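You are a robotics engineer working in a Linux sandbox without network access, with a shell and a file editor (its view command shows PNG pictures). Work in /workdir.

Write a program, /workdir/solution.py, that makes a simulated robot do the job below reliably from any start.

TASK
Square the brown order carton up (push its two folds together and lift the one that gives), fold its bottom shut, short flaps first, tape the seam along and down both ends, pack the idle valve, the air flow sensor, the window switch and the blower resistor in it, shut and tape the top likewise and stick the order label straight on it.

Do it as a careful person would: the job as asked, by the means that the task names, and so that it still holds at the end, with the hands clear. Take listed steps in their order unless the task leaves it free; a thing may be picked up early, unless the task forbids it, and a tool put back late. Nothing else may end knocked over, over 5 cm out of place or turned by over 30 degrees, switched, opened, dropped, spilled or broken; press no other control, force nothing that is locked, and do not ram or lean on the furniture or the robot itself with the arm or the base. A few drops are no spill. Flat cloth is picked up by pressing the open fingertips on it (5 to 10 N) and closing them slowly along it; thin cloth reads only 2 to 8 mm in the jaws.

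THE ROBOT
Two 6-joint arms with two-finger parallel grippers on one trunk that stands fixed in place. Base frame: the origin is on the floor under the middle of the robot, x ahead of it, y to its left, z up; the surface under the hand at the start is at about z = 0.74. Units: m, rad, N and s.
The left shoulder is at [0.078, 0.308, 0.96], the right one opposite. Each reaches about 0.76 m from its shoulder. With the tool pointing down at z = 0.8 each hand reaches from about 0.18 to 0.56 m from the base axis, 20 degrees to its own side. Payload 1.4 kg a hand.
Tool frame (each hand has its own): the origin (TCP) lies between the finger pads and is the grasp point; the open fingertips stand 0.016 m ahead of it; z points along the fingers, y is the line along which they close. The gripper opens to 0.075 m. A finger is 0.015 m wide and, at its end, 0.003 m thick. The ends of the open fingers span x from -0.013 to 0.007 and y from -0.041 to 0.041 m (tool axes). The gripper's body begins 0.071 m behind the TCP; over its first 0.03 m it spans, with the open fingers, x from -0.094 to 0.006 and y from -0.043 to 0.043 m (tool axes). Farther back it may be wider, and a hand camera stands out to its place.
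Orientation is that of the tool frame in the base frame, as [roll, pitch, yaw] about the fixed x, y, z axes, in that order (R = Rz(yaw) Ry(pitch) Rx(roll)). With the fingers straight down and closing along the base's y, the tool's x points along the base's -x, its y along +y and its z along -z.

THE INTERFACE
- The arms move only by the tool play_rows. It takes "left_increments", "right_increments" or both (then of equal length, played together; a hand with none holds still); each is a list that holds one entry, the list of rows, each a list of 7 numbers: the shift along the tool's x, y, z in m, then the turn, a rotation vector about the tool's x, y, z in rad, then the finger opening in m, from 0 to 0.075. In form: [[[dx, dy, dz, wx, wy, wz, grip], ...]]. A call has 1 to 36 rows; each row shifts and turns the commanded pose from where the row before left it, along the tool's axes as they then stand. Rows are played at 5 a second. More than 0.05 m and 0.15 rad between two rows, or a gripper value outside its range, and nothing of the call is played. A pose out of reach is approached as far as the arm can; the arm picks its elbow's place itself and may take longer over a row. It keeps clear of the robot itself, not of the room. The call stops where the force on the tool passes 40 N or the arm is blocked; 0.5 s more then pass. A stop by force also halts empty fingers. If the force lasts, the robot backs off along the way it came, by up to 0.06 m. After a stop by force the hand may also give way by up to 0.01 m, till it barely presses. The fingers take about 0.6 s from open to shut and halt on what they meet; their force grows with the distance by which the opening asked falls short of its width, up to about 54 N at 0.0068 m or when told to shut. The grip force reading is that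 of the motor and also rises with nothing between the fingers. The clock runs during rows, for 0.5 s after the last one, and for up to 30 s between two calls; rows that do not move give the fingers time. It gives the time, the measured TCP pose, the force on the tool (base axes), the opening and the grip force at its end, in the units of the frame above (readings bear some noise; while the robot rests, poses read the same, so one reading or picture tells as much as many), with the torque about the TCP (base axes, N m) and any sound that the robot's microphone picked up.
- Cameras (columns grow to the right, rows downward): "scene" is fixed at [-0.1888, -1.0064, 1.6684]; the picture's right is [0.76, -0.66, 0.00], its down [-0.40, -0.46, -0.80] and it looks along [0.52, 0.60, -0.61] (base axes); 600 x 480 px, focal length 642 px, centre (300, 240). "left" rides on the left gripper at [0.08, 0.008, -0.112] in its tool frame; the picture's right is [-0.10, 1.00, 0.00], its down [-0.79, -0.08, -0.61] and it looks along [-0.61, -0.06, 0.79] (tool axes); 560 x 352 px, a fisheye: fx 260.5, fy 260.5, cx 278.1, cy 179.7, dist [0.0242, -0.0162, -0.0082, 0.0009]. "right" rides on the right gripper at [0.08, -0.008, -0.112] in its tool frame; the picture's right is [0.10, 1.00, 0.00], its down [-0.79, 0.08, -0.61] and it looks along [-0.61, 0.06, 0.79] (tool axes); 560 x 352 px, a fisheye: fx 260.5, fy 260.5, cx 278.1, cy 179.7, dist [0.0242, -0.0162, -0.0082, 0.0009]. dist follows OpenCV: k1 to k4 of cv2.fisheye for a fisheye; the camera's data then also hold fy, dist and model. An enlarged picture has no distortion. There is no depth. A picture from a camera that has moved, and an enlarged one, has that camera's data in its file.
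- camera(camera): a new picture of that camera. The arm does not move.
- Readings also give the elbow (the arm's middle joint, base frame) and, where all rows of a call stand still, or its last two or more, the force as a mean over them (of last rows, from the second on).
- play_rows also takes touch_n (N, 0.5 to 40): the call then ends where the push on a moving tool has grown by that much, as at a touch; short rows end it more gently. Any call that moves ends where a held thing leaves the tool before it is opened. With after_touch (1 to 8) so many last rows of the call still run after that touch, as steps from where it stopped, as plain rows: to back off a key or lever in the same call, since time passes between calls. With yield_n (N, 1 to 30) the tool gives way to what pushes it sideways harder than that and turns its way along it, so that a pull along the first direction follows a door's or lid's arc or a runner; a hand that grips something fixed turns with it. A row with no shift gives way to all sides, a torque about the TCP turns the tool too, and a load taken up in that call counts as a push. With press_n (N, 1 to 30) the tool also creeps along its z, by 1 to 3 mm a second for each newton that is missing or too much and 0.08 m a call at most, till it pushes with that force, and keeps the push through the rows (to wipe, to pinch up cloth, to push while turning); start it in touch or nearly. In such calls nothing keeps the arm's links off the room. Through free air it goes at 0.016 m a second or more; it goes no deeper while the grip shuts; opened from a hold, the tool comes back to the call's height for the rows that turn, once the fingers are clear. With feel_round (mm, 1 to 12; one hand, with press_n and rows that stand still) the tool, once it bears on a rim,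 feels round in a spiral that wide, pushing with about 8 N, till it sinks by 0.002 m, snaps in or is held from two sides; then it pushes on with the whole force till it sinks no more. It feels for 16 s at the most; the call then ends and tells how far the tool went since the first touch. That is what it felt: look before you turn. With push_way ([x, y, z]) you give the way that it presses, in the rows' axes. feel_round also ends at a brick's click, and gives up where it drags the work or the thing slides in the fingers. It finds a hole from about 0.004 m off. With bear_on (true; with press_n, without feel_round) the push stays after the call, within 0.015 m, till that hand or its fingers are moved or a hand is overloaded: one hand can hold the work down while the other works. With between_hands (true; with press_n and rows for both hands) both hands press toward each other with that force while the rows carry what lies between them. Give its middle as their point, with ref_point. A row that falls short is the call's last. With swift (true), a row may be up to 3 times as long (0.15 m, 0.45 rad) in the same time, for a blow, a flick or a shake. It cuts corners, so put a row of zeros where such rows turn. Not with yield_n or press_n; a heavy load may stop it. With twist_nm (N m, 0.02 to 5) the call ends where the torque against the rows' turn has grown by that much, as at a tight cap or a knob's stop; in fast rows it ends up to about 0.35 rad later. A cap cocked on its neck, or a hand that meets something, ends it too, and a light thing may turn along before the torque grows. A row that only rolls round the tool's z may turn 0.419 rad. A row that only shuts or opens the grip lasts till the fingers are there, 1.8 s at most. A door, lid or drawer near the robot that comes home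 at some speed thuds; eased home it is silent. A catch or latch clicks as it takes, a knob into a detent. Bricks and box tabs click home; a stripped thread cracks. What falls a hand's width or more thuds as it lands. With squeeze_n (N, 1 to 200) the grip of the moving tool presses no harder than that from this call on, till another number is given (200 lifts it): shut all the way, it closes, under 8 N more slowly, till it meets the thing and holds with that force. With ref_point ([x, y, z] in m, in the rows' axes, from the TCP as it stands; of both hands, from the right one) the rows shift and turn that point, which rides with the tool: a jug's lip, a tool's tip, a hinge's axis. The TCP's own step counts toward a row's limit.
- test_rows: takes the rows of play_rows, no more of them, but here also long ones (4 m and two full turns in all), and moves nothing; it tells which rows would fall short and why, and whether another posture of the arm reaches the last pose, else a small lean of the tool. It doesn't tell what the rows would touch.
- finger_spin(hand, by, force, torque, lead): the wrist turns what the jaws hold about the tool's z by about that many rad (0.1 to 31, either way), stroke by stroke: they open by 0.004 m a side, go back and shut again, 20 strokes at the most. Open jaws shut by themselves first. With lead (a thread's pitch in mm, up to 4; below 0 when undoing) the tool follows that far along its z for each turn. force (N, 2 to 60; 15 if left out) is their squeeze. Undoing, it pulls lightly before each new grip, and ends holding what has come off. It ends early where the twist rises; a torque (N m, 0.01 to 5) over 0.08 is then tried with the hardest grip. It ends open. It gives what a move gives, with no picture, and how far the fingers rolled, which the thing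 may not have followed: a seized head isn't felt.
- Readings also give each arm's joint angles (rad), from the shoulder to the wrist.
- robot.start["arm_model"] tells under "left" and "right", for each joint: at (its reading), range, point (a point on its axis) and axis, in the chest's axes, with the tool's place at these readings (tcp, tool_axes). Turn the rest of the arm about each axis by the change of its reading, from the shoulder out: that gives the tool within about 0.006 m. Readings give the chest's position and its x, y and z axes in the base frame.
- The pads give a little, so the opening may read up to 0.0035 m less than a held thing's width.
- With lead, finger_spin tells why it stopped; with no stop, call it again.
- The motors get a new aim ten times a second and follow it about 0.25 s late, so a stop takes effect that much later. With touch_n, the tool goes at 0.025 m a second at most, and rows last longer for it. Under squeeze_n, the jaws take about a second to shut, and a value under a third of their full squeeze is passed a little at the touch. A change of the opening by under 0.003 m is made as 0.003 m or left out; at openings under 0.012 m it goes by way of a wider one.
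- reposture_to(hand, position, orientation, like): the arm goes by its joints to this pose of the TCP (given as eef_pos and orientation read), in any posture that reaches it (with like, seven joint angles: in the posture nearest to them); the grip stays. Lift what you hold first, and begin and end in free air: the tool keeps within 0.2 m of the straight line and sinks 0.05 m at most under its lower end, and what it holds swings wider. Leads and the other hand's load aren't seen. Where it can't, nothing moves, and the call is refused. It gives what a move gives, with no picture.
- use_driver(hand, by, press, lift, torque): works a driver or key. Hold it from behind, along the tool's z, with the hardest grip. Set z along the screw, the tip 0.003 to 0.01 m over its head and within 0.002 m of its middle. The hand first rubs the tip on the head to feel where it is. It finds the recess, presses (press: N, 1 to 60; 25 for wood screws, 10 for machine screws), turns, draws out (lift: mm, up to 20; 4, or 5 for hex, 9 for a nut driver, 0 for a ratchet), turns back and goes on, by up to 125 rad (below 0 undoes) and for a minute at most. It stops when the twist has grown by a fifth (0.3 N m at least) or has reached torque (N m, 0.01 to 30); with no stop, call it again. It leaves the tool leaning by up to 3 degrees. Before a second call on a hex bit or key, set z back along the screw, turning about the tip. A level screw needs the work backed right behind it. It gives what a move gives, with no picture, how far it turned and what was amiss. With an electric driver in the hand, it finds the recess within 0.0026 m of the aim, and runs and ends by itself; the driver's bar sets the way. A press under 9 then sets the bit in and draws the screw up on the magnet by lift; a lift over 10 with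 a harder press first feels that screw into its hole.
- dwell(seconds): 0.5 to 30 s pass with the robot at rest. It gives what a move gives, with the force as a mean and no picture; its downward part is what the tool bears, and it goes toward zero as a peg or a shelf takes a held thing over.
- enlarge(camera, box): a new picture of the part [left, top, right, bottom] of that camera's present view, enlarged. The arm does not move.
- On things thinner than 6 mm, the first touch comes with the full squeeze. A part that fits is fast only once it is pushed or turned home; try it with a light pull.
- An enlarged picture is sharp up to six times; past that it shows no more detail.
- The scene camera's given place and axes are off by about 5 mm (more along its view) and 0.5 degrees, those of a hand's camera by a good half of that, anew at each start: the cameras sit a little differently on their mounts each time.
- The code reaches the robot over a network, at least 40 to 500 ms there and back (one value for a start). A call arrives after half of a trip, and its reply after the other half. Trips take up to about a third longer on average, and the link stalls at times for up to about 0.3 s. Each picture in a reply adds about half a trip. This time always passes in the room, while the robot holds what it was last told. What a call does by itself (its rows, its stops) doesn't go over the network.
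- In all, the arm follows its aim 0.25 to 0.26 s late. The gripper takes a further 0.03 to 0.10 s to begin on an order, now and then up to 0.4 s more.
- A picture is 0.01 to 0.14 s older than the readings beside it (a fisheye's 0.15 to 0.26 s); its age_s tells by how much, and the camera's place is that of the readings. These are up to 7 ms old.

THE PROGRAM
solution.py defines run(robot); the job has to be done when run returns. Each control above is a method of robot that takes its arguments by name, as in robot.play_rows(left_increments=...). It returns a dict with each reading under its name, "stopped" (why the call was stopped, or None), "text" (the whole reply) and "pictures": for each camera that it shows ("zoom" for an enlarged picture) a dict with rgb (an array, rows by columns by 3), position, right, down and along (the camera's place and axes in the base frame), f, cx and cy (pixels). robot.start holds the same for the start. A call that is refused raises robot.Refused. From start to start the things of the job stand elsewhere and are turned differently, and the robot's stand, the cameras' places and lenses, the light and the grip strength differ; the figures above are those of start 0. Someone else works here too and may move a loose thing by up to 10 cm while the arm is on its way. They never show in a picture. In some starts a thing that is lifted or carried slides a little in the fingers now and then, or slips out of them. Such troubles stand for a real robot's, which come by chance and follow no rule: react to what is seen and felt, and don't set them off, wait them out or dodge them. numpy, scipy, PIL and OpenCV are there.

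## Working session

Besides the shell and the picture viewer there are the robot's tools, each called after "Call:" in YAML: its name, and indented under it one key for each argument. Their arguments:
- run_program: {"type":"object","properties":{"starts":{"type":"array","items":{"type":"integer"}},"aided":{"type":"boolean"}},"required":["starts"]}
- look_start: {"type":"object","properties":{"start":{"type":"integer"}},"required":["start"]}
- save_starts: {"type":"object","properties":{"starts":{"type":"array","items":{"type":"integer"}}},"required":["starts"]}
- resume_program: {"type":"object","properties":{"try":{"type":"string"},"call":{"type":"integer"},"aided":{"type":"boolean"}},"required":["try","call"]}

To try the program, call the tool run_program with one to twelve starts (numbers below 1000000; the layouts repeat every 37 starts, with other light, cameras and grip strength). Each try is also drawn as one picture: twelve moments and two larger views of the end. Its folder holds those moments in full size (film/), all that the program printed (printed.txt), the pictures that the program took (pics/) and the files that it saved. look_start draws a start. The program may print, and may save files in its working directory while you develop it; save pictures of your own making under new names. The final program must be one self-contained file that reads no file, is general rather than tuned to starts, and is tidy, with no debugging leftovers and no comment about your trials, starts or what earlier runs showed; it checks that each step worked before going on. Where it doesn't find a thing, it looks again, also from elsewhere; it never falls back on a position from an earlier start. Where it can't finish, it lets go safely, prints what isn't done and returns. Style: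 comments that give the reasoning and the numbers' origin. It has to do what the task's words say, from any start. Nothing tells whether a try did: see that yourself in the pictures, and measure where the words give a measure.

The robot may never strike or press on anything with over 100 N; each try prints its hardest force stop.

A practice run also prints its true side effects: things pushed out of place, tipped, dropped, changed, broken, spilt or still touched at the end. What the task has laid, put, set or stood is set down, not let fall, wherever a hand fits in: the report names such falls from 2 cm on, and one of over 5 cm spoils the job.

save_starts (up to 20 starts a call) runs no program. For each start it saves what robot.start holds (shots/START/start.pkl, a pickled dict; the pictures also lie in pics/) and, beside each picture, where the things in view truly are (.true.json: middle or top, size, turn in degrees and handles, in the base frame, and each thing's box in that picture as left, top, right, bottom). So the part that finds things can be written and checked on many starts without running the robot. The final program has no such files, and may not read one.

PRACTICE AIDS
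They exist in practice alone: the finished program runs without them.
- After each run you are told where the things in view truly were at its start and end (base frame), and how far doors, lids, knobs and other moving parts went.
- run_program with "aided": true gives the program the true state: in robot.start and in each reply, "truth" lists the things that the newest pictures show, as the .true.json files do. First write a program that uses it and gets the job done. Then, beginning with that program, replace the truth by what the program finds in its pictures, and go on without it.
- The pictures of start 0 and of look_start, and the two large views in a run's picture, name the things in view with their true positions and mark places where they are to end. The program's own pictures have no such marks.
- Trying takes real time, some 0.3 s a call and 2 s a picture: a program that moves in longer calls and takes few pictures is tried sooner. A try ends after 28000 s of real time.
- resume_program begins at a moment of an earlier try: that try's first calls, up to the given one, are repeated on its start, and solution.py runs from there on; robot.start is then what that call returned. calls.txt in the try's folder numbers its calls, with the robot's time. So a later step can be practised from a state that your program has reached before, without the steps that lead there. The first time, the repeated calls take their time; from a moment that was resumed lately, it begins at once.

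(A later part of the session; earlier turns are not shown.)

```bash
cd /workdir && cat dev/m_view.py dev/m_eyes.py dev/m_things.py
```

```text
# ------------------------------------------------------------------ pictures
# Things are told apart by their warmth, the logarithm of red over blue, which shade hardly
# changes. Counted from the blue table's, it is 0.35 for grey, 0.73 for card and over 1.1 for the gun.

class View:
    """One picture. Its frame has x to the right, y down and z along the view."""

    ANGLES = np.linspace(0, 1.3, 400)

    def __init__(self, name, picture):
        self.name, self.rgb = name, np.ascontiguousarray(picture["rgb"])
        self.frame = pose(picture["position"], frame_zx(picture["along"], picture["right"]))
        self.focal = np.array([picture["f"], picture["fy"]])
        self.centre = np.array([picture["cx"], picture["cy"]])
        self.radii = self.ANGLES * np.polyval([*picture["dist"][::-1], 1], self.ANGLES ** 2)
        self.all_rays = np.float32(self.rays(np.indices(self.rgb.shape[:2])[::-1].transpose(1, 2, 0)))
        self.hidden = self.all_rays[..., 2] < 0.5         # the fisheye's picture ends 60 degrees off its axis
        self.read_colours()

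    def read_colours(self):
        logs = np.log(cv2.GaussianBlur(np.float32(self.rgb), (0, 0), 0.6) + 10)
        warmth, light = logs[..., 0] - logs[..., 2], logs.mean(-1)
        blue = (warmth < -0.27) & ~self.hidden
        # The cameras balance their colours as they go; where no table is in sight its usual values serve.
        table = (np.median(warmth[blue]), np.median(light[blue])) if blue.sum() > 3000 else (-0.4, 4.85)
        self.warmth, self.light = warmth - table[0], light - table[1]
        self.off_table = np.zeros_like(blue)
        self.green = logs[..., 1] - (logs[..., 0] + logs[..., 2]) / 2

    def evidence(self, stuff):
        """For each pixel, from 1 if it surely shows that stuff to -1 if surely not."""
        if stuff == "card":
            sure = np.minimum((self.warmth - 0.53) / 0.1, np.maximum(1.2 - self.warmth, 0) / 0.1)
        elif stuff == "gun":
            sure = np.minimum((self.warmth - 0.53) / 0.1, np.where(self.off_table, (self.warmth - 0.93) / 0.15, 1).clip(0))
        elif stuff == "paper":
            sure = np.minimum((self.light - 0.2) / 0.1, (0.2 - np.abs(self.warmth - 0.36)) / 0.06)
            sure = cv2.morphologyEx(sure, cv2.MORPH_CLOSE, np.ones((7, 7)))       # over the print
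        else:                                             # anything but the table
            sure = np.maximum.reduce([(self.warmth - 0.17) / 0.08, (self.green - 0.12) / 0.05, (-self.light - 0.75) / 0.2])
        if stuff in ("card", "gun"):
            # Blur takes about a pixel off these outlines.
            sure = cv2.dilate(sure, cv2.getStructuringElement(cv2.MORPH_CROSS, (3, 3)))
        return np.float32(np.clip(sure, -1, np.where(self.off_table, 0.25, 1))) * ~self.hidden

    def mark_table(self, outline, height):
        """The floor is as brown as the card, so what is not seen against the table proves little."""
        corners = (np.c_[outline, np.full(len(outline), height)] - self.frame[:3, 3]) @ self.frame[:3, :3]
        self.off_table = (self.all_rays @ np.float32(cross(corners, np.roll(corners, -1, 0)).T) > 0).any(-1)

    def project(self, points):
        local = (np.asarray(points) - self.frame[:3, 3]) @ self.frame[:3, :3]
        radius = np.interp(np.arctan2(length(local[..., :2]), local[..., 2]), self.ANGLES, self.radii)
        return unit(local[..., :2]) * radius[..., None] * self.focal + self.centre

    def rays(self, pixels):
        """In the camera's own axes."""
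        flat = (np.asarray(pixels) - self.centre) / self.focal
        angle = np.interp(length(flat), self.radii, self.ANGLES)[..., None]
        return np.concatenate([unit(flat) * np.sin(angle), np.cos(angle)], -1)

    def sample(self, image, points, beyond=0):
        """An image of this picture's size, read where a sheet of points appears."""
        return cv2.remap(np.float32(image), np.float32(self.project(points)), None, cv2.INTER_LINEAR, borderValue=beyond)

    def hide(self, centres, radii):
        """Mark what these balls cover; those that hold the camera itself cover nothing."""
        local = (centres - self.frame[:3, 3]) @ self.frame[:3, :3]
        ahead = length(local) > radii + 0.05
        cones = np.arcsin((radii[ahead] + 0.004) / length(local[ahead]))
        self.hidden |= (self.all_rays @ np.float32(unit(local[ahead]).T) > np.float32(np.cos(cones))).any(-1)

    def hide_boxes(self, boxes, margin=0.006):
        for box in boxes:
            into = inv(box.frame) @ self.frame
            rays = self.all_rays @ into[:3, :3].T + 1e-9
            middle, half = -into[:3, 3] / rays, (box.half + margin) / np.abs(rays)
            self.hidden |= np.maximum((middle - half).max(-1), 0) < (middle + half).min(-1)


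class Patch:
    """A view's evidence round a point, as a camera without distortion would show it."""

    def __init__(self, view, stuff, point, radius):
        way = point - view.frame[:3, 3]
        self.frame = pose(view.frame[:3, 3], frame_zx(way, view.frame[:3, 0]))
        self.half = int(np.clip(radius / 0.0012, 70, 180))
        self.focal = self.half / np.tan(np.arcsin(min(radius / length(way), 0.82)))
        rows, columns = (np.indices((2 * self.half, 2 * self.half)) - self.half) / self.focal
        rays = np.dstack([columns, rows, np.ones_like(rows)])
        # Each pixel counts as much as it covers of the real picture.
        self.evidence = view.sample(view.evidence(stuff), at(self.frame, rays))
        self.evidence *= (view.focal[0] / self.focal) ** 2 / length(rays) ** 3

    def under(self, solids):
        """The evidence within the outline of some convex solids, each given by its corners."""
        mask = np.zeros(self.evidence.shape, np.uint8)
        for corners in solids:
            local = (corners - self.frame[:3, 3]) @ self.frame[:3, :3]
            pixels = local[:, :2] / np.maximum(local[:, 2:], 0.01) * self.focal + self.half
            cv2.fillConvexPoly(mask, cv2.convexHull(np.int32(16 * pixels)), 1, shift=4)
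        return self.evidence[mask.view(bool)]


def fit(patches, model, guess, spread, rounds=20):
    """The numbers for which a model's outline holds the most evidence, found by ever narrower trials.
    Also gives the mean evidence within that outline: near 1 if the thing is really there."""
    random, count = np.random.default_rng(0), 12 + 4 * len(guess)
    middle, shape = np.zeros(len(guess)), np.eye(len(guess))

    def evidence(steps):
        solids = model(*(guess + steps * spread))
        return np.concatenate([patch.under(solids) for patch in patches])

    for _ in range(rounds):
        trials = random.multivariate_normal(middle, shape, count)
        best = trials[np.argsort([10 * steps @ steps - evidence(steps).sum() for steps in trials])[:count // 4]]
        shape = 0.55 * shape + 0.45 * (best - middle).T @ (best - middle) / len(best)
        middle = best.mean(0)
    return guess + middle * spread, evidence(middle).sum() / (np.abs(evidence(middle)).sum() + 30)


def patches_of(views, stuff, point, radius, most=5):
    """Of the views that show the most of that stuff there."""
    patches = [Patch(view, stuff, np.asarray(point), radius) for view in views]
    return sorted(patches, key=lambda patch: -patch.under([point + radius * Box.SIGNS / 3]).clip(0).sum())[:most]


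def corners_of(boxes):
    return [box.corners() for box in boxes]

# ------------------------------------------------------------------ looking round
# The readings are off by a degree or two in every joint, anew at each start. Both hands
# first take pictures from these postures (degrees; left, right). They stay 0.12 m over the table
# and short of the sheet's stand, see all of the table twice, and tell the joints' errors apart.

TOUR = np.radians([[[-35, 5, 80, 60, -40, -105], [-55, -5, 95, 75, 30, -10]],
                   [[-65, 30, 60, 65, 20, -35], [-55, -5, 140, 10, 45, 10]],
                   [[-30, -5, 90, 70, 0, -5], [-20, -40, 120, 60, 20, 40]],
                   [[-75, 0, 145, 35, 75, 60], [-30, -45, 130, 30, -5, -20]],
                   [[-25, -10, 75, 70, -10, -80], [25, -5, 110, 75, -30, -25]],
                   [[10, -25, 105, 50, -40, -5], [55, 0, 70, 75, -10, -10]],
                   [[30, -15, 140, 30, -35, -50], [50, 20, 55, 75, -25, 60]]])


def matched_rays(views):
    """For each two views, the rays to the features that both show."""
    sift, found, pairs = cv2.SIFT_create(1500, contrastThreshold=0.02), [], {}
    for view in views:
        points, looks = sift.detectAndCompute(cv2.cvtColor(view.rgb, cv2.COLOR_RGB2GRAY), np.uint8(~view.hidden))
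        if len(points) < 2:
            raise Failed("a hand's camera shows nothing")
        found.append((view.rays([point.pt for point in points]), np.sqrt(looks / looks.sum(1, keepdims=True))))
    for i, j in zip(*np.triu_indices(len(views), 1)):
        alike = found[i][1] @ found[j][1].T
        best, (second, first) = alike.argmax(1), np.partition(alike, -2, 1)[:, -2:].T
        sure = (1 - first < 0.6 * (1 - second)) & (alike.argmax(0)[best] == np.arange(len(best)))
        if sure.sum() >= 15:
            pairs[i, j] = found[i][0][sure], found[j][0][best[sure]]
    return pairs


def calibrate(views):
    """The joint offsets and camera mounts with which matched rays meet; the views' frames are put right too.
    Gives six offsets and the mount's shift and turn for each arm."""
    pairs, count = matched_rays(views), len(views)
    # The spread of each unknown, as the robot's description has it; each single posture may be off by 0.06 degrees.
    spread = np.r_[np.tile([0.02, 0.008, 0.008, 0.06, 0.04, 0.06] + [0.002, 0.002, 0.006] + [0.005] * 3, 2), [0.001] * 6 * count]
    mounts = [inv(forward(view.name, view.joints)) @ view.frame for view in views]
    errors = np.zeros(len(spread))
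    for tolerance in (0.05, 0.02, 0.008, 0.004, 0.002, 0.002, 0.002):
        effects = np.zeros((count, 6, len(errors)))       # of each unknown on each camera's place and turn
        for k, view in enumerate(views):
            arm, own = 12 * SIDES.index(view.name) + np.arange(12), 24 + 6 * k + np.arange(6)
            tool, points, axes = skeleton(view.name, view.joints + errors[arm[:6]] + errors[own])
            view.frame = tool @ mounts[k] @ pose(errors[arm[6:9]], turn_by(errors[arm[9:]]))
            effects[k][:, arm[:6]] = effects[k][:, own] = np.c_[cross(axes, view.frame[:3, 3] - points), axes].T
            effects[k][:3, arm[6:9]] = effects[k][3:, arm[9:]] = view.frame[:3, :3]
        curvature, slope = np.diag(spread ** -2), errors / spread ** 2
        for (i, j), (a, b) in pairs.items():
            a, b = a @ views[i].frame[:3, :3].T, b @ views[j].frame[:3, :3].T
            base = views[i].frame[:3, 3] - views[j].frame[:3, 3]
            scale = np.hypot(length(cross(a, base)), length(cross(b, base)))
            miss = cross(a, b) @ base / scale
            shift = cross(a, b) - np.outer(cross(a, b) @ unit(base), unit(base))
            rows = np.c_[shift, cross(a, cross(b, base)), -shift, cross(b, cross(base, a))] / scale[:, None]
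            weighed = rows.T / (1 + (miss / tolerance) ** 2) ** 2 / 0.002 ** 2
            effect = np.vstack(effects[[i, j]])
            curvature += effect.T @ (weighed @ rows) @ effect
            slope += effect.T @ (weighed @ miss)
        errors -= np.linalg.solve(curvature, slope)
    return errors[:24].reshape(2, 12)


class Seeing(Planner):

    def look(self, side):
        arm = self.arm[side]
        view = View(side, self.call("camera", camera=side)["pictures"][side])
        view.joints, view.frame = arm.joints, arm.tool @ inv(arm.reading) @ view.frame @ arm.mount
        for body in self.arm.values():
            centres, radii = body_balls(body.side, body.joints, body.gap, body.load)
            view.hide(centres, radii)
        return view

    def survey(self):
        """Pictures of the whole table, which also calibrate the arms."""
        views = []
        for arm in self.arm.values():
            arm.grip = 0
        for postures in TOUR:
            rows = 3 + int(max(np.abs((q - self.arm[side].q) * SWEEP).max() for side, q in zip(SIDES, postures)) / 0.03)
            if self.play({side: [*np.linspace(self.arm[side].q, q, rows), q, q] for side, q in zip(SIDES, postures)}):
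                raise Failed("the arms are blocked")
            views += [self.look(side) for side in SIDES]
        for arm, errors in zip(self.arm.values(), calibrate(views)):
            arm.offset, arm.mount = errors[:6], pose(errors[6:9], turn_by(errors[9:]))
            arm.q = arm.q + arm.offset
        self.eye = {view.name: (inv(self.arm[view.name].tool) @ view.frame, view, ~view.hidden) for view in views[-2:]}
        return views

    def share_seen(self, side, tools, points):
        """How many of these points the hand's camera shows beside the fingers, for each tool pose."""
        mount, view, clear = self.eye[side]
        cameras = tools @ mount
        local = (points - cameras[:, None, :3, 3]) @ cameras[:, :3, :3]
        return view.sample(clear, at(view.frame, local)).mean(1)

    def look_at(self, side, points, distance, again=0):
        """Move the hand no more than it takes to see the points from above, and look. Each time again it goes elsewhere."""
        arm, middle = self.arm[side], points.mean(0)
        random = np.random.default_rng(again)
        q = np.clip(arm.q + random.normal(0, 0.7, (6000, 6)) * random.uniform(size=(6000, 1)), LOW + 0.1, HIGH - 0.1)
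        tools = forward(side, q)
        way = middle - (tools @ self.eye[side][0])[:, :3, 3]
        travel = np.abs((q - arm.q) * SWEEP).max(1)
        costs = (2 * np.abs(travel - 0.2 * (again > 0)) - 3 * self.share_seen(side, tools, points) + 1.5 * unit(way)[:, 2]
                 + 2 * np.log(length(way) / distance) ** 2 + 10 * (q[:, 2] < 0.6))
        good = np.argsort(costs)[:500]
        cramped = self.gaps(side, q[good], self.boxes())[1].min(1) < 0.035
        self.go(side, tools[good[cramped.argmin()]], 0)
        return self.look(side)

# ------------------------------------------------------------------ the other things
# Sizes as measured on them. The tape gun's frame lies amid it as it lies on its side:
# x towards the nose, z up. It rolls towards its -y.

GUN_HALF, GUN_WEIGHT, GUN_BALANCE = 0.029, 4.2, np.array([0.01, 0, 0])
ROLLER, ROLLER_RADIUS = np.array([0.141, -0.05, 0.003]), 0.0125
ROLL, ROLL_RADIUS, HANDLE_Y = np.array([0.036, 0.0085, 0]), 0.054, -0.0175
GUN_BALLS = np.array([[*(ROLLER + z * Z), ROLLER_RADIUS] for z in (0.013, -0.013)] + [[0.1, -0.025, 0, 0.025], [*ROLL, 0.058]]
                     + [[x, HANDLE_Y, 0, 0.018] for x in (-0.04, -0.075, -0.11, -0.14)])
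GUN_SHAPE = [np.array([ROLL + ROLL_RADIUS * rot(Z, angle) @ X + z * Z for angle in range(0, 360, 20) for z in (-0.027, 0.027)]),
             Box(pose(), (-0.1535, HANDLE_Y - 0.011, -0.018), (-0.023, HANDLE_Y + 0.011, 0.014)).corners()]
LABEL, FEEDER_HEIGHT = np.array([0.114, 0.076, 0]), 0.075
PART = np.array([0.074, 0.044, 0.031])        # the four parts are within 0.006 of this


def gun_boxes(gun):
    return [Box(gun, (-0.02, -0.05, -GUN_HALF), (0.092, 0.063, GUN_HALF)), Box(gun, (0.09, -0.063, -GUN_HALF), (0.154, -0.01, GUN_HALF)),
            Box(gun, (-0.154, -0.03, -0.018), (-0.02, -0.005, 0.016))]


def feeder_boxes(label):
    """The label's x runs from its free end into the feeder."""
    return [Box(label, (-0.033, -0.06, -FEEDER_HEIGHT), (0.085, 0.06, 0))]


def sheet_boxes(foot):
    """The instruction sheet, leaning back along x from the middle of its foot, and the stand behind it."""
    return [Box(foot @ pose(R=rot(Y, 30)), (0, -0.215, 0), (0.06, 0.215, 0.315)), Box(foot, (0.08, -0.215, 0), (0.26, 0.215, 0.12))]


def flat_boxes(flat):
    """The flat carton's layers. Its frame lies on the table under the lower long wall, x towards the fold that gives."""
    half, gap = WALL / 2 + FLAP, CARD / 2
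    return [Box(flat, (gap - LONG / 2, -half, 0), (LONG / 2, half, CARD)),
            Box(flat @ pose(-LONG / 2 * X, rot(Y, -2)), (gap, CARD - half, 0.003), (SHORT + gap, half - CARD, 0.007)),
            Box(flat, (SHORT - LONG / 2 + gap, -half, 0.005), (SHORT + LONG / 2 - gap, half, 0.013))]
```

```bash
cd /workdir && cat dev/m_find.py dev/m_shove.py
```

```text
# ------------------------------------------------------------------ finding the things

CELL = 0.004
GROUND = np.stack(np.meshgrid(np.arange(0.1, 1.1, CELL), np.arange(-1, 0.7, CELL), 0, indexing="ij"), -1)[:, :, 0]


def fused(views, stuff, height):
    """What the views say, from -1 to 1, about each cell of a level sheet. Near and steep views count most."""
    points, total, weight = GROUND + height * Z, 0, 1e-3
    for view in views:
        way = points - view.frame[:3, 3]
        evidence = view.sample(view.evidence(stuff), points) * (way[..., 2] / length(way) ** 2) ** 2
        total, weight = total + evidence, weight + np.abs(evidence)
    return total / weight


def blobs(mask, thinnest):
    """The cells of each connected patch, the largest first."""
    size = int(thinnest / CELL) | 1
    mask = cv2.morphologyEx(np.uint8(mask), cv2.MORPH_OPEN, cv2.getStructuringElement(cv2.MORPH_ELLIPSE, (size, size)))
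    count, labels = cv2.connectedComponents(mask, connectivity=4)
    return sorted((GROUND[labels == k][:, :2] for k in range(1, count)), key=len, reverse=True)


def rectangle(cells):
    """Middle, heading of the longer side, and both sides of the tightest rectangle."""
    middle, sides, angle = cv2.minAreaRect(np.float32(cells))
    return np.array([*middle, angle + 90 * (sides[0] < sides[1])]), np.sort(sides)[::-1]


def likest(found, sides, name):
    """The patch that is most like a rectangle with these sides."""
    misfits = [length(rectangle(cells)[1] / sides - 1) for cells in found]
    if min(misfits, default=1) > 0.45:
        raise Failed("the %s is not in sight" % name)
    return found[np.argmin(misfits)]


def within(outline, points):
    """How far points lie inside a convex outline that runs anticlockwise."""
    inward = unit(np.roll(outline, -1, 0) - outline) @ [[0, 1], [-1, 0]]
    return (points[..., :2] @ inward.T - dot(outline, inward)).min(-1)


class Finding(Seeing):

    outline = None                            # of the table

    def look(self, side):
        view = super().look(side)
        if self.outline is not None:
            view.mark_table(self.outline, self.table)
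        return view

    def find_all(self):
        views = self.survey()
        self.find_table(views)
        self.find_flat(views, level=0.008)
        self.find_sheet(views)
        self.find_gun(views)
        self.find_label(views)
        self.solids["parts"] = self.find_parts(views)

    def expect(self, carton):
        self.carton, self.solids["carton"] = carton, carton.boxes()

    def view_carton(self, again):
        """Pictures from each hand that has the carton in sight; a free hand goes to look if none has it whole."""
        points = np.vstack(corners_of(self.solids["carton"]))
        shares = {side: self.share_seen(side, arm.aim[None], points)[0] for side, arm in self.arm.items()}
        views = []
        if again or max(shares.values()) < 0.8:
            side = RIGHT if again % 2 and not len(self.arm[RIGHT].load) else LEFT
            views.append(self.look_at(side, points, 0.38, again))
            del shares[side]
        return views + [self.look(side) for side in shares if shares[side] > 0.4]

    def find_carton(self, shear=2.0, **folded):
        """Put right where the carton stands and how far it is out of square."""
        self.carton.folded.update(folded)
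        self.expect(self.carton)
        for again in range(3):
            views = self.view_carton(again)
            for view in views:
                view.hide_boxes([box for box in self.boxes("carton", "sheet", "trunk")
                                 if box.distance(view.frame[:3, 3]) < length(self.carton.middle - view.frame[:3, 3]) + 0.05])
            self.patches, carton = patches_of(views, "card", self.carton.middle, 0.25), self.carton
            for spread in ((0.012, 0.012, 4, shear), (0.05, 0.05, 15, shear), (0.006, 0.006, 3, shear)):
                change, match = fit(self.patches, lambda *move: corners_of(carton.moved(*move).boxes()), np.zeros(4), spread)
                carton = carton.moved(*change)
                if match > 0.95 and length(change[:2]) < 0.025:
                    break
            seen(self, views, carton, match)
            if match > 0.88:
                return self.expect(carton)
        raise Failed("the carton does not stand as it should")

    def find_table(self, views):
        blue = [cells for cells in blobs(fused(views, "thing", self.table) < -0.6, 0.03) if len(cells) * CELL ** 2 > 0.02]
        if not blue:
            raise Failed("the table is not in sight")
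        self.outline = cv2.approxPolyDP(cv2.convexHull(np.float32(np.vstack(blue))), 0.008, True)[:, 0]
        self.on_table = within(self.outline, GROUND) > 0.004
        for view in views:
            view.mark_table(self.outline, self.table)

    def find_flat(self, views, level=0.0):
        """The flat carton, and from it the table's height where the views allow that."""
        cells = likest(blobs((fused(views, "card", self.table + 0.01) > 0.3) & self.on_table, 0.1), (0.41, 0.27), "flat carton")
        guess = np.r_[rectangle(cells)[0], self.table]
        # The dark slots between the flaps lie 0.035 from the middle, away from the fold that gives.
        slots = grid(np.arange(-0.045, -0.025, 0.001), (-0.11, -0.09, -0.07, 0.07, 0.09, 0.11), [0.012]).reshape(-1, 6, 3)
        contrast = np.array([[np.ptp(view.sample(np.where(view.hidden, np.nan, view.light), at(standing(*guess), slots * (way, 1, 1)), np.nan), 0)
                              for view in views] for way in (1, -1)])
        guess[2] += 180 * (np.nanmedian(contrast[1]) > np.nanmedian(contrast[0]))
        found, _ = fit(patches_of(views, "card", guess[[0, 1, 3]], 0.27, 8),
                       lambda *place: corners_of(flat_boxes(standing(*place) @ pose(-SHORT / 2 * X))), guess, (0.006, 0.006, 1.5, level))
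        self.table, self.flat = found[3], standing(*found) @ pose(-SHORT / 2 * X)
        self.solids["carton"] = flat_boxes(self.flat)

    def find_sheet(self, views):
        white = blobs((fused(views, "paper", self.table + 0.01) > 0.5) & self.on_table, 0.02)
        if not white:
            raise Failed("the instruction sheet is not in sight")
        # Its foot is the longest edge that faces the robot.
        hull = cv2.approxPolyDP(cv2.convexHull(np.float32(white[0])), 0.015, True)[:, 0]
        edges = np.roll(hull, -1, 0) - hull
        k = edges[:, 1].argmin()
        foot = standing(*(hull[k] + edges[k] / 2), heading(edges[k]) + 90, self.table)
        found, _ = fit(patches_of(views, "paper", at(foot, (0.07, 0, 0.13)), 0.3),
                       lambda *place: corners_of(sheet_boxes(foot @ standing(*place, 0))[:1]), np.zeros(3), (0.01, 0.02, 2))
        self.solids["sheet"] = sheet_boxes(foot @ standing(*found, 0))

    def find_gun(self, views):
        height = self.table + GUN_HALF
        brown = self.solids["sheet"][:1] + self.solids["carton"]
        clear = np.min([box.distance(GROUND + self.table * Z) for box in brown], 0) > 0.012
        for view in views:
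            view.hide_boxes(brown)
        cells = likest(blobs(cv2.dilate(np.uint8((fused(views, "gun", height) > 0.3) & self.on_table & clear), np.ones((3, 3))), 0.012),
                       (0.28, 0.13), "tape gun")
        # The roll is its thickest part and the handle's end lies farthest from that.
        roll = cells[(cdist(cells[::3], cells[::3]) < ROLL_RADIUS).sum(1).argmax() * 3]
        yaw = heading(roll - cells[length(cells - roll).argmax()]) - 8
        guess = np.r_[roll - (rot(Z, yaw) @ ROLL)[:2], yaw]
        found, match = fit(patches_of(views, "gun", (*guess[:2], height), 0.19),
                           lambda *place: [at(standing(*place, height), solid) for solid in GUN_SHAPE], guess, (0.012, 0.012, 6))
        self.gun = standing(*found, height)
        self.solids["gun"] = gun_boxes(self.gun)
        seen_gun(self, views, match)
        return match > 0.5

    def find_label(self, views):
        height = self.table + FEEDER_HEIGHT
        guess = rectangle(likest(blobs((fused(views, "paper", height) > 0) & self.on_table, 0.04), LABEL[:2], "label"))[0]
        found, _ = fit(patches_of(views, "paper", (*guess[:2], height), 0.1),
                       lambda *place: [Box(standing(*place, height), -LABEL / 2, LABEL / 2).corners()], guess, (0.004, 0.004, 3))
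        # The feeder hands the label out towards the worker.
        self.label = standing(*found[:2], wrap(found[2], 180), height)
        self.solids["feeder"] = feeder_boxes(self.label)

    def find_parts(self, views):
        """Boxes round whatever else lies on the table and has a part's size."""
        height, parts = self.table + PART[2] / 2, []
        known = self.boxes("trunk", "parts")
        for view in views:
            view.hide_boxes(known + [Box(self.label, -LABEL / 2, LABEL / 2)])
        clear = np.min([box.distance(GROUND + height * Z) for box in known], 0) > 0.008
        for cells in blobs((fused(views, "thing", height) > 0.4) & self.on_table & clear, 0.012):
            area = len(cells) * CELL ** 2
            if not 0.0011 < area < 0.009 or rectangle(cells)[1][1] < 0.025 or min(length(cells[0] - FOOT[side][:2]) for side in SIDES) > 0.76:
                continue
            # Two parts that nearly touch make one patch.
            count = 1 + int(rectangle(cells)[1][0] > 0.105)
            shares = cv2.kmeans(np.float32(cells), count, None, (cv2.TERM_CRITERIA_MAX_ITER, 20, 0), 3, cv2.KMEANS_PP_CENTERS)[1][:, 0]
            parts += [self.fit_part(views, cells[shares == k]) for k in range(count)]
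        return parts

    def fit_part(self, views, cells):
        def part(x, y, yaw, *size):
            return Box(standing(x, y, yaw, self.table), np.multiply(size, (-0.5, -0.5, 0)), np.multiply(size, (0.5, 0.5, 1)))

        guess = np.r_[cells.mean(0), heading(np.linalg.eigh(np.cov(cells.T))[1][:, 1]), PART]
        found, _ = fit(patches_of(views, "thing", (*guess[:2], self.table + PART[2] / 2), 0.075),
                       lambda *numbers: [part(*numbers).corners()], guess, (0.004, 0.004, 12, 0.002, 0.005, 0.002))
        return part(*found)

# ------------------------------------------------------------------ shoving the carton over the table

GYRATION = 0.135                              # about how far from its middle the carton bears on the table


def all_standing(xs, ys, yaws, z):
    x, y, yaw = grid(xs, ys, yaws).T
    return pose(np.c_[x, y, 0 * x + z], frame_zx(Z, arm_plane(np.radians(yaw))[0]))


def at_each(frames, points):
    return points @ np.swapaxes(frames[:, :3, :3], 1, 2) + frames[:, None, :3, 3]


def hull(height, top=FLAP, half=(LONG / 2 + CARD, SHORT / 2 + CARD)):
    """Points all over a carton, in its own frame."""
    return grid(np.linspace(-1, 1, 7) * half[0], np.linspace(-1, 1, 5) * half[1], np.linspace(-height, top, 4))


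def remoteness(frames, goal):
    """About how far the corners of cartons lie from the goal's. Half a turn changes nothing."""
    return length(frames[..., :2, 3] - goal[:2, 3]) + 0.15 * np.arccos(np.abs(frames[..., :3, 0] @ goal[:3, 0]).clip(0, 1))


class Shoving(Finding):

    def room_round(self, frames, points, overhang=0.02):
        """How clear of the other things and of the table's edge these points would be in each frame."""
        points = at_each(frames, points)
        return np.min([box.distance(points) for box in self.boxes("carton")] + [within(self.outline, points) + overhang], (0, 2))

    def plan_shove(self, side, edge, inward, depth, moves):
        """The pose in which the shut fingers reach that deep past a point of an upper edge, and its cost."""
        R = attitudes(side, edge, range(-30, 61, 10), range(-60, 61, 15), range(-100, 101, 25))
        R = R[(rise(R, -inward) > -35) & (rise(R, Z) > 15)]
        tips, ridges = (ends @ np.swapaxes(R, 1, 2) for ends in (RIDGE_START, RIDGE_WAY))
        lowest = tips[..., 2].min(1, keepdims=True)
        under = np.concatenate([tips, tips + ridges * ((lowest + depth - tips[..., 2]) / ridges[..., 2]).clip(0)[..., None]], 1)
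        foremost = under[np.arange(len(R)), (under @ inward).argmax(1)]
        options = pose(edge - np.c_[foremost[:, :2], lowest + depth], R)
        return self.easiest(side, options, [pose(-0.018 * inward), *moves], self.boxes("carton"), over(10 - rise(R, -inward), 45),
                            touching=4, opening=0, alone=True)

    def shove(self, frame, size, goal):
        """One push with a fingertip towards the goal, chosen with a second one in mind. frame lies amid the top;
        size is half the length, half the width and the height. Gives the frame that should result."""
        half, depth, pushes = np.array([*size[:2], 0]), min(size[2], 0.03), []
        for turn, aside in product(INWARD.values(), np.linspace(-0.8, 0.8, 5)):
            inward, along = rot(Z, turn).T[:2]
            spot = (aside * along - inward) * half
            # With dry friction it slides along the push and turns by the push's leverage.
            step = pose(0.005 * inward, turn_by(0.005 * cross(spot, inward) / GYRATION ** 2))
            where = at(frame, spot), frame[:3, :3] @ inward, depth
            cost, side = min((self.plan_shove(side, *where, [])[1], side) for side in SIDES)
            pushes += [(cost, side, where, np.array([np.linalg.matrix_power(step, k) for k in range(0, count, 2)])) for count in range(3, 20, 2)]
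        ease, steps = np.array([push[0] for push in pushes]) / 100, np.array([push[3][-1] for push in pushes])
        first = remoteness(frame @ steps, goal)
        second = (remoteness((frame @ steps)[:, None] @ steps, goal) + ease + 0.015).min(1)
        points = hull(size[2], 0, half)
        wanted = min(0.03, self.room_round(frame[None], points, 0.05)[0])
        costs = 0.25 * first + np.minimum(first, second) + over(wanted - self.room_round(frame @ steps, points, 0.05), 0.08)
        plans = []
        for k in np.argsort(costs + ease)[:12]:
            _, side, where, way = pushes[k]
            moves = frame @ way @ inv(frame)
            T, cost = self.plan_shove(side, *where, moves[-1:])
            plans.append((costs[k] + cost / 100, side, where[1], T, moves, cost))
        _, side, inward, T, moves, cost = min(plans, key=lambda plan: plan[0])
        note(self, side, [T], [cost, 1000 + 1000 * remoteness(frame, goal), 1000 + 1000 * remoteness(moves[-1] @ frame, goal)])
        off = pose(-0.018 * inward) @ T
        self.make_room(side)
        self.go(side, pose(0.03 * Z) @ off, 0)
        self.line({side: off}, pace=0.008, push={side: -Z * (depth == size[2])})
        self.line({side: list(moves @ T)}, pace=0.008)
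        self.line({side: [moves[-1] @ off, pose(0.03 * Z) @ moves[-1] @ off]}, pace=0.012, push={side: 0 * Z})
        return moves[-1] @ frame
```

```bash
cd /workdir && cat dev/m_erect.py dev/m_fold.py dev/m_carry.py
```

```text
# ------------------------------------------------------------------ squaring the carton up

# The hinges of the lower and of the raised fold, in the flat carton's frame. It gapes by 2 degrees, which gives a push
# only 3.5 mm of leverage, and each millimetre that a fingertip bears beside a hinge takes half a millimetre of that away.
FOLDS = np.array([[-LONG / 2, 0, 0.003], [LONG / 2 + SHORT, 0, 0.0105]])


def prodding(flat, fold, higher=0.0):
    """Tool poses with one finger on the table and a corner of the other on a fold, and how unlike the best one each is."""
    inward = -np.sign(fold[0])
    tilt, aside, twist, turned = grid(range(20, 51, 5), range(-55, 56, 5), range(-40, 41, 10), (1, -1)).T
    pointing = inward * np.tan(np.radians(tilt))[:, None] * X + np.tan(np.radians(aside))[:, None] * Y - Z
    R = frame_zy(pointing, turned[:, None] * arm_plane(np.radians(twist))[0])
    corners = RIDGE_START @ np.swapaxes(R, 1, 2)
    corners = np.take_along_axis(corners, np.argsort(-inward * corners[..., :1], 1), 1)
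    behind = np.concatenate([corners[:, 1:] - corners[:, :1], RIDGE_WAY @ np.swapaxes(R, 1, 2)], 1)
    sharp = np.degrees(np.arctan2(-inward * behind[..., 0], np.abs(behind[..., 2]))).min(1)
    parting = inward * turned[:, None] * R[:, :, 1]
    opening = (fold[2] + higher + np.minimum(behind[:, :3, 2].min(1), 0)) / np.maximum(parting[:, 2], 0.01)
    liking = (np.maximum(12 - sharp, 0) / 12) ** 2 + (aside / 100) ** 2 + (twist / 80) ** 2 + (np.minimum(opening, 0) / 0.002) ** 2
    good = (liking < 1.5) & (parting[:, 2] > 0.25)
    tips = corners[:, 0] + parting * opening[:, None] / 2
    return (flat @ pose(fold + higher * Z - tips, R))[good], liking[good]


def fold_arc(flat, angle, radius=SHORT):
    """How the fold that gives has moved when the carton has opened by that angle."""
    return pose(flat[:3, :3] @ (rot(Y, -angle) @ (radius * X) - SHORT * X))


class Erecting(Shoving):

    def plan_opening(self, flat, higher=0.0):
        """The hand that lifts, its pose on the raised fold, the other's pose on the lower fold, and the cost."""
        along = flat[:3, 0]
        lifter, boxes = RIGHT if along[1] < 0.3 else LEFT, self.boxes("carton")
        options, liking = prodding(flat, FOLDS[0])
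        stop, first = self.easiest(other(lifter), options, [pose(-0.008 * along), pose(0.03 * Z - 0.01 * along)], boxes, liking,
                                   touching=4, opening=0, alone=True)
        options, liking = prodding(flat, FOLDS[1], higher)
        lift, second = self.easiest(lifter, options, [fold_arc(flat, angle) for angle in (90, 45, 136)] + [pose(0.01 * along)], boxes, liking,
                                    touching=4, opening=0.015, alone=True)
        return lifter, lift, stop, max(first, second)

    def open_carton(self, higher=0.0):
        """One fingertip stands behind the lower fold. The other pushes the raised fold towards it and lifts it.
        Tells whether the fold gave."""
        along = self.flat[:3, 0]
        flat = pose(-0.005 * along) @ self.flat            # where it will lie once it is pushed up to the first fingertip
        lifter, lift, stop, cost = self.plan_opening(flat, higher)
        stopper = other(lifter)
        note(self, lifter, [lift], [cost]); note(self, stopper, [stop], [cost])

        def push(angle, force):
            """Gives how much farther apart the fingertips stay than the folds would be."""
            inward = flat[:3, :3] @ rot(Y, -0.45 * angle) @ -X
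            self.line({lifter: fold_arc(flat, angle) @ lift, stopper: stop}, pace=0.004 if angle < 20 else 0.01, rest=3 * (angle < 10),
                      push={lifter: force * inward, stopper: 0.65 * force * along - 0.2 * force * Z})
            trace(self, stopper, angle, 1); trace(self, lifter, angle)
            lifting, stopping = (self.arm[side].tip - at(self.arm[side].aim, TIP) for side in (lifter, stopper))
            return (lifting - stopping) @ along

        self.go_both({lifter: pose(0.014 * along + 0.03 * Z) @ lift, stopper: pose(0.03 * Z) @ stop})
        self.set_grip(lifter, 2 * (at(lift, RIDGE_START)[:, 2].min() - self.table) / abs(lift[2, 1]), 1)
        self.settle(*SIDES)
        self.line({stopper: stop, lifter: pose(0.014 * along) @ lift}, pace=0.006, push=dict.fromkeys(SIDES, -Z))
        self.line({lifter: lift}, pace=0.004)
        print('gap', self.arm[lifter].grip, self.arm[lifter].gap); trace(self, lifter, 'in', 1)
        # The fold gives from about 10 N on. The arms bend by some 6 mm; more, and a fingertip has slipped off.
        gave = push(0, 7) > -0.016
        if gave:
            for angle, force in ((0, 11), (6, 13), (7, 20), (16, 15)):
                push(angle, force)
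            # If the carton has risen flat instead, its folds are now 0.024 farther apart.
            gave = -0.02 < push(40, 7) < 0.003
        if not gave:
            self.line({lifter: pose(0.004 * Z) @ lift, stopper: stop}, pace=0.008, push={lifter: -3 * along, stopper: -Z})
            self.line({lifter: [pose(0.012 * along + z * Z) @ lift for z in (0.004, 0.04)], stopper: [stop, pose(0.04 * Z) @ stop]},
                      pace=0.008, push=dict.fromkeys(SIDES, 0 * Z))
            return False
        for angle in (60, 80):
            push(angle, 6)
        self.lean_over(lifter, lift, flat, 136, 25)
        return True

    def lean_over(self, side, groove, flat, until, seconds):
        """The corners spring back by some 45 degrees, so the carton is held leaning that far past square.
        The fingertip bears down on it, or it would slide away instead."""
        def on_top(angle):
            return pose(0.003 * Z - 0.01 * flat[:3, 0]) @ fold_arc(flat, angle) @ groove

        self.line({side: on_top(85)}, pace=0.004, push={side: -9 * Z})
        self.line({other(side): pose(0.03 * Z - 0.01 * flat[:3, 0]) @ self.arm[other(side)].aim}, pace=0.01, push={other(side): 0 * Z})
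        self.solids["carton"] = [Box(flat, (-0.12, -0.14, 0), (0.15, 0.14, 0.18))]
        self.make_room(side)
        trace(self, side, 85)
        self.line({side: [on_top(angle) for angle in np.linspace(95, until, 5)]}, pace=0.01, push={side: -3 * Z})
        self.wait(seconds)
        trace(self, side, until)
        self.line({side: [on_top(angle) for angle in np.linspace(until, 105, 4)] + [pose(0.035 * Z) @ on_top(95)]}, pace=0.012, push={side: 0 * Z})
        self.expect(Carton(flat @ pose((0, -WALL / 2, (SHORT + CARD) / 2), rot(X, 90)), WALL + FLAP))

# ------------------------------------------------------------------ folding the flaps
# A crease resists with 0.25 to 0.5 N m, far more than the light carton's friction on
# the table can answer. So no flap is pushed from the side: it is pressed from above.

BITE = 0.025                                  # how far the fingers reach over a flap's edge


def astride(holds, carton, edge, angle, lean, reach, finger=0.0):
    """Tool poses with the jaws across a flap. holds: place along the crease, tilt along it and which way round.
    The point that lies finger metres outward of the jaws' middle comes onto the flap, reach from the crease."""
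    spot, tilt, turned = holds.T
    tilt = np.radians(tilt)[:, None]
    R = carton.flap(edge, lean)[:3, :3] @ frame_zy(np.sin(tilt) * Y - np.cos(tilt) * Z, turned[:, None] * X)
    point = at(carton.flap(edge, angle), spot[:, None] * Y + reach * Z)
    return held_at(point + finger * carton.flap(edge, lean)[:3, 0], R)


class Folding(Erecting):

    def plan_stroke(self, side, edge, angles, across):
        """The fingers' underside stays within 25 degrees of level, so that friction holds both on the flap's edge
        and on the table. The hand comes from outside the carton, or from across it."""
        carton = self.carton
        inward, along, _, middle = carton.crease(edge)[:3].T
        backward = inward if across else -inward                  # from the fingertips to the wrist
        R = attitudes(side, middle, range(15, 86, 5), range(-70, 71, 10), range(-100, 101, 10))
        R = R[-R[:, :, 2] @ backward > 0.8 * np.abs(R[:, :, 2] @ along)]
        ridges = RIDGE_WAY @ np.swapaxes(R, 1, 2)
        slopes = np.degrees(np.arctan2(ridges[..., 2], ridges @ backward))
        slope, lowest = slopes.min(1), (np.arange(len(R)), slopes.argmin(1))
        tips, ridges = (RIDGE_START @ np.swapaxes(R, 1, 2))[lowest], ridges[lowest]
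        bearing = tips + BITE * ridges / length(cross(ridges, along))[:, None]
        steps, liking = [], []
        for angle in angles:
            point, under = at(carton.flap(edge, angle), FLAP * Z), bearing
            if not across:
                off = slope - np.interp(angle, (0, 30, 70, 90, 120), (0, 8, 10, 14, 40))
            elif angle < 80:
                off = slope - 8
            else:
                point, under = at(carton.flap(edge, angle), (FLAP - BITE) * Z), tips
                off = np.minimum(slope - 20, 0)
            fit = np.abs(off) < 9
            if not fit.any():
                return None, np.inf
            spots = np.repeat(np.linspace(-1, 1, 3) * (0.02 if edge in ENDS else 0.035), fit.sum())
            steps.append(pose(point + spots[:, None] * along - np.tile(under[fit], (3, 1)), np.tile(R[fit], (3, 1, 1))))
            liking.append(10 * np.abs(spots) + np.tile(off[fit] / 12, 3) ** 2)
        boxes = self.boxes("carton") + carton.boxes(**{edge: 180})
        way, worst = self.choose(side, steps, [boxes] * len(steps), liking, opening=0, alone=True)
        return way, worst + 0.3 * across

    def stroke_flap(self, edge):
        """Lay the shut fingers flat on a flap's edge and stroke it over."""
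        angles = (0, 15, 30, 50, 70, 88) + (106, 120) * (edge in ENDS)
        plans = [(*self.plan_stroke(side, edge, angles, across), side) for side in SIDES for across in (False, True)]
        way, _, side = min(plans, key=lambda plan: plan[1])
        note(self, side, way, [plan[1] for plan in plans])
        self.make_room(side)
        self.go(side, pose(0.03 * Z) @ way[0], 0)
        # The weight that tips a short flap over, measured; a long crease takes more by its length.
        strength, inward = 1 if edge in ENDS else LONG / SHORT, self.carton.crease(edge)[:3, 0]
        for angle, T in zip(angles, way):
            push = np.interp(angle, (0, 15, 50), (0.5, 1.2, 0)) * inward - np.interp(angle, (0, 15, 30, 70, 110), (3.5, 6.5, 7.5, 5, 3)) * Z
            self.line({side: T}, pace=0.008, push={side: strength * push})
            trace(self, side, angle)
        self.line({side: way[-2:2:-1] + [pose(0.035 * Z) @ way[3]]}, pace=0.015, push={side: 0 * Z})

    def plan_squeeze(self, side, edge, stations):
        carton = self.carton
        holds = grid(np.linspace(-0.05, 0.05, 11), range(-40, 41, 5), (1, -1))
        boxes, leans = self.boxes("carton") + carton.boxes(**{edge: 180}), np.arange(-40, 41, 5)
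        poses = np.array([[astride(holds, carton, edge, angle, lean, reach, -opening / 2) for lean in leans]
                          for angle, reach, opening in stations])
        costs = np.array([self.strain(side, T, boxes, opening=station[2], alone=True)[1] + leans[:, None] ** 2 / 900
                          for T, station in zip(poses, stations)])
        total = costs.min(1).sum(0) + 10 * np.abs(holds[:, 0]) + (holds[:, 1] / 30) ** 2
        best = total.argmin()
        return [T[cost[:, best].argmin(), best] for T, cost in zip(poses, costs)], total.min()

    def squeeze_crease(self, edge, until, seconds):
        """A short flap springs back by 50 to 75 degrees and would jam the long ones.
        Press it down with one finger and shut the jaws on it and its wall, so that it stays level."""
        gap = 0.009 + 0.035 * np.tan(np.radians(180 - until))
        first = min(self.carton.folded[edge], 80)
        stations = [(32, 0.088, OPEN), (first, 0.05, OPEN), (90, 0.05, OPEN), (120, 0.056, OPEN), (until + 6, 0.033, gap)]
        plans = [(*self.plan_squeeze(side, edge, stations), side) for side in SIDES]
        way, _, side = min(plans, key=lambda plan: plan[1])
        note(self, side, way, [plan[1] for plan in plans])
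        self.make_room(side)
        self.go(side, way[0], OPEN)
        self.line({side: way[1:4]}, pace=0.008, push={side: -3.5 * Z})
        self.line({side: way[4]}, pace=0.002, grip={side: (OPEN, gap)}, squeeze_n=12)
        self.wait(seconds)
        trace(self, side, until)
        self.line({side: way[3]}, pace=0.004, grip={side: (gap, OPEN)})
        self.line({side: way[2::-1]}, pace=0.012, push={side: 0 * Z})

# ------------------------------------------------------------------ carrying and turning the carton

class Carrying(Folding):

    def places(self, yaws):
        """Frames in which the carton would stand on the table, and the room round each."""
        frames = all_standing(np.arange(0.3, 0.63, 0.02), np.arange(-0.5, 0.2, 0.025), yaws, self.table + self.carton.height)
        room = self.room_round(frames, hull(self.carton.height))
        return frames[room > 0.02], room[room > 0.02]

    def carried(self, place):
        """The carton's frames on its way to a place, in sixths, its lowest corner 0.025 over the table."""
        middle, points = pose(-WALL / 2 * Z), hull(self.carton.height)
        frames = [between(self.carton.frame @ middle, place @ middle, t) @ inv(middle) for t in np.linspace(0, 1, 7)]
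        return np.array([pose((self.table + 0.025 - at(frame, points)[:, 2].min()) * Z) @ frame for frame in frames] + [place])

    def pinches(self):
        """The best holds on the middle of a long flap, where a lift does not shear the carton. Of a lying carton
        it is the upper one; the jaws may meet it up to 45 degrees too steep, for they tip the carton up anyway."""
        carton, found = self.carton, []
        lying = carton.frame[2, 2] < 0.5
        holds = grid((-0.025, 0, 0.025), range(-70, 71, 10), (1, -1))
        for side, edge, sixths in product(SIDES, SIDES, range(4 if lying else 1)):
            if carton.crease(edge)[2, 3] > self.table + 0.05:
                meets, grips = (astride(holds, carton, edge, 0, lean, FLAP - BITE) for lean in (-15 * sixths, 0))
                boxes = self.boxes("carton") + carton.boxes(**{edge: 180})
                costs = np.maximum(*(self.strain(side, pose(back * carton.frame[:3, 2]) @ meets, boxes, opening=0.045, alone=True)[1]
                                     for back in (0, 0.04)))
                costs += 10 * np.abs(holds[:, 0]) + (holds[:, 1] / 100) ** 2 + 0.1 * sixths ** 2
                found += [(costs[k], side, sixths, meets[k], inv(carton.frame) @ grips[k]) for k in np.argsort(costs)[:20]]
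        return [pinch for pinch in found if pinch[0] < min(pinch[0] for pinch in found) + 2]

    def plan_carry(self, goal):
        """The hold and the way that bring the carton nearest to the goal."""
        carton, yaw = self.carton, heading(self.carton.frame[:3, 0])
        goal = goal @ pose(R=rot(Z, 180 * (goal[:3, 0] @ carton.frame[:3, 0] < 0)))
        places = np.concatenate([[goal], self.places(yaw + np.arange(-60, 61, 20))[0]])
        shortfall, plans = remoteness(places, goal), []
        shortfall = 8 * shortfall + (shortfall > 0.005)
        for cost, side, sixths, meet, grip in self.pinches():
            room = inverse(side, pose(0.05 * Z) @ places @ grip)[1]
            for k in np.argsort(shortfall + over(0.2 - room, 0.12))[[0, 1, 5, 25, 125]]:
                frames = self.carried(places[k])[sixths:]
                worst = self.strain(side, frames @ grip, self.boxes("carton"), opening=0, alone=True)[1].max()
                cramped = over(0.025 - self.room_round(frames[1:], hull(carton.height), 1).min(), 0.015)
                plans.append((cost + worst + cramped + shortfall[k], side, meet, grip, frames))
        return min(plans, key=lambda plan: plan[0])

    def carry_towards(self, goal):
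        """Take the carton by a long flap, stand it up if it lies, and carry it as near to the goal as one hold allows."""
        carton = self.carton
        cost, side, meet, grip, frames = self.plan_carry(goal)
        arm, askew = self.arm[side], apart(meet, carton.frame @ grip)[1]
        note(self, side, [meet, frames[-1] @ grip], [cost, 1000 + np.degrees(askew), 1000 + remoteness(frames[-1], goal)])
        self.make_room(side)
        self.go(side, pose(0.04 * carton.frame[:3, 2]) @ meet, 0.045)
        self.settle(side, within=0.003)
        self.line({side: meet}, pace=0.012)
        # Jaws that meet the flap askew bend it up as they shut, so they rise meanwhile.
        gap = 2 * CARD + BITE * np.tan(askew)
        self.set_grip(side, gap, 2, squeeze_n=30)
        self.line({side: pose((FLAP - BITE) * np.sin(askew) * Z) @ meet}, pace=0.005, grip={side: (gap, 0)})
        self.set_grip(side, 0)
        trace(self, side, 'pinch %.4f' % arm.gap)
        arm.weight = CARTON_WEIGHT
        self.line({side: list(frames[:-1] @ grip)}, pace=0.018)
        trace(self, side, 'over %.4f' % arm.gap)
        self.line({side: frames[-1] @ grip}, pace=0.008)
        arm.weight = 0
        self.set_grip(side, 0.04)
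        self.line({side: pose(0.045 * Z) @ arm.aim})
        self.expect(Carton(frames[-1] @ pose(R=rot(Z, 180 * (frames[-1][:3, 0] @ goal[:3, 0] < 0))), carton.height, carton.shear, carton.folded))

    def bring_to(self, goal):
        for _ in range(4):
            if self.carton.frame[2, 2] > 0.5 and remoteness(self.carton.frame, goal) < 0.035:
                return
            self.carry_towards(goal)
            self.find_carton(3)

    def fold_flaps(self, place):
        self.bring_to(place)
        for edge in ENDS:
            self.stroke_flap(edge)
            self.find_carton(**{edge: 55})
            self.squeeze_crease(edge, 160, 3)
            self.find_carton(**{edge: 90})
        self.bring_to(place)
        save(self, 'short')
        for edge in SIDES:
            self.stroke_flap(edge)
            self.find_carton(**{edge: 45})

    def plan_turn(self, frame, pivot, goal):
        """Where the fingertips go on the short walls, the moves that they make together, and the cost."""
        start, end, axis = at(frame, pivot), at(goal, pivot), frame[:3, 0]
        reach = np.hypot(SHORT / 2 + CARD + abs(pivot[1]), self.carton.height + pivot[2])
        moves = [pose(), pose((*end[:2], self.table + reach + 0.015) - start), pose(end - start)]
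        tips, costs = {}, []
        for side in SIDES:
            outward = axis * np.sign(axis[1] * FOOT[side][1])
            spot = start + (LONG / 2 + CARD) * outward
            R = attitudes(side, spot, range(-30, 81, 10), range(-70, 71, 10))
            R = R[rise(R, outward) > 8]
            # The carton swings round, so the hand keeps behind the whole plane of its wall.
            balls = hand_balls(0)[6:]
            R = R[(((balls[:, :3] - TIP) @ np.swapaxes(R, 1, 2)) @ outward - balls[:, 3]).min(1) > 0.008]
            off = pose(0.025 * outward)
            tips[side], cost = self.easiest(side, poking(spot, R, outward), moves + [off, moves[-1] @ off], self.boxes("carton"),
                                            over(25 - rise(R, outward), 25), opening=0, alone=True)
            costs.append(cost)
        return tips, moves, max(costs)

    def quarter_turn(self, pivot, goal):
        """Two fingertips take the carton by its short walls, off its balance, and lift: it swings round under them."""
        carton, axis = self.carton, self.carton.frame[:3, 0]
        tips, moves, cost = self.plan_turn(carton.frame, pivot, goal)
        outward = {side: axis * np.sign(axis[1] * FOOT[side][1]) for side in SIDES}
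        note(self, RIGHT, [tips[RIGHT]], [cost])
        self.go_both({side: pose(0.025 * outward[side]) @ tips[side] for side in SIDES})
        self.settle(*SIDES)
        self.line(tips, pace=0.005)
        self.stay(SIDES, 4, push={side: -5 * outward[side] for side in SIDES})
        for arm in self.arm.values():
            arm.weight, arm.weight_at = CARTON_WEIGHT / 2, TIP
        self.line({side: moves[1] @ tips[side] for side in SIDES}, pace=0.006, rest=5)
        trace(self, LEFT, 'up'); trace(self, RIGHT, 'up'); TRACE and box_true(self)
        self.line({side: moves[2] @ tips[side] for side in SIDES}, pace=0.006)
        for arm in self.arm.values():
            arm.weight = 0
        self.stay(SIDES, 4, push=dict.fromkeys(SIDES, 0 * Z))
        self.line({side: pose(0.025 * outward[side]) @ moves[2] @ tips[side] for side in SIDES}, pace=0.012)
        self.expect(Carton(goal, carton.height, carton.shear, carton.folded))

    def onto_side(self, frame):
        """The pivot, level with the balance of the carton, that lays it on a long wall in its place, and how it then lies."""
        height = self.carton.height
        return (0, -0.06, -0.064), frame @ pose((0, height / 2, SHORT / 2 + CARD - height), rot(X, -90))

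    def turn_upright(self):
        """The taped bottom makes the carton stiff enough to be held between two fingertips. First it is shoved
        round until its ends face the two hands."""
        for _ in range(4):
            frame = self.carton.frame
            if self.plan_turn(frame, *self.onto_side(frame))[2] < 0.3 and self.room_round(frame[None], hull(self.carton.height))[0] > 0.04:
                break
            places, room = self.places(range(-95, -69, 5))
            places = places[np.argsort(over(0.08 - room, 0.04) + 8 * remoteness(places, frame))[:60:5]]
            costs = [self.plan_turn(place, *self.onto_side(place))[2] + 0.02 * k for k, place in enumerate(places)]
            self.carton.frame = self.shove(frame, (LONG / 2 + CARD, SHORT / 2 + CARD, self.carton.height), places[np.argmin(costs)])
            self.find_carton(0.5)
        save(self, 'shoved')
        self.quarter_turn(*self.onto_side(self.carton.frame))
        self.find_carton(0.5)
        height = self.carton.height
        self.quarter_turn((0, 0, 0.012 - WALL), self.carton.frame @ pose((0, SHORT / 2 + CARD / 2, -height / 2), rot(X, -90)))
        self.expect(Carton(self.carton.frame @ pose(-WALL * Z, rot(X, 180)), WALL + CARD / 2, -self.carton.shear))
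        self.find_carton(0.5)
```

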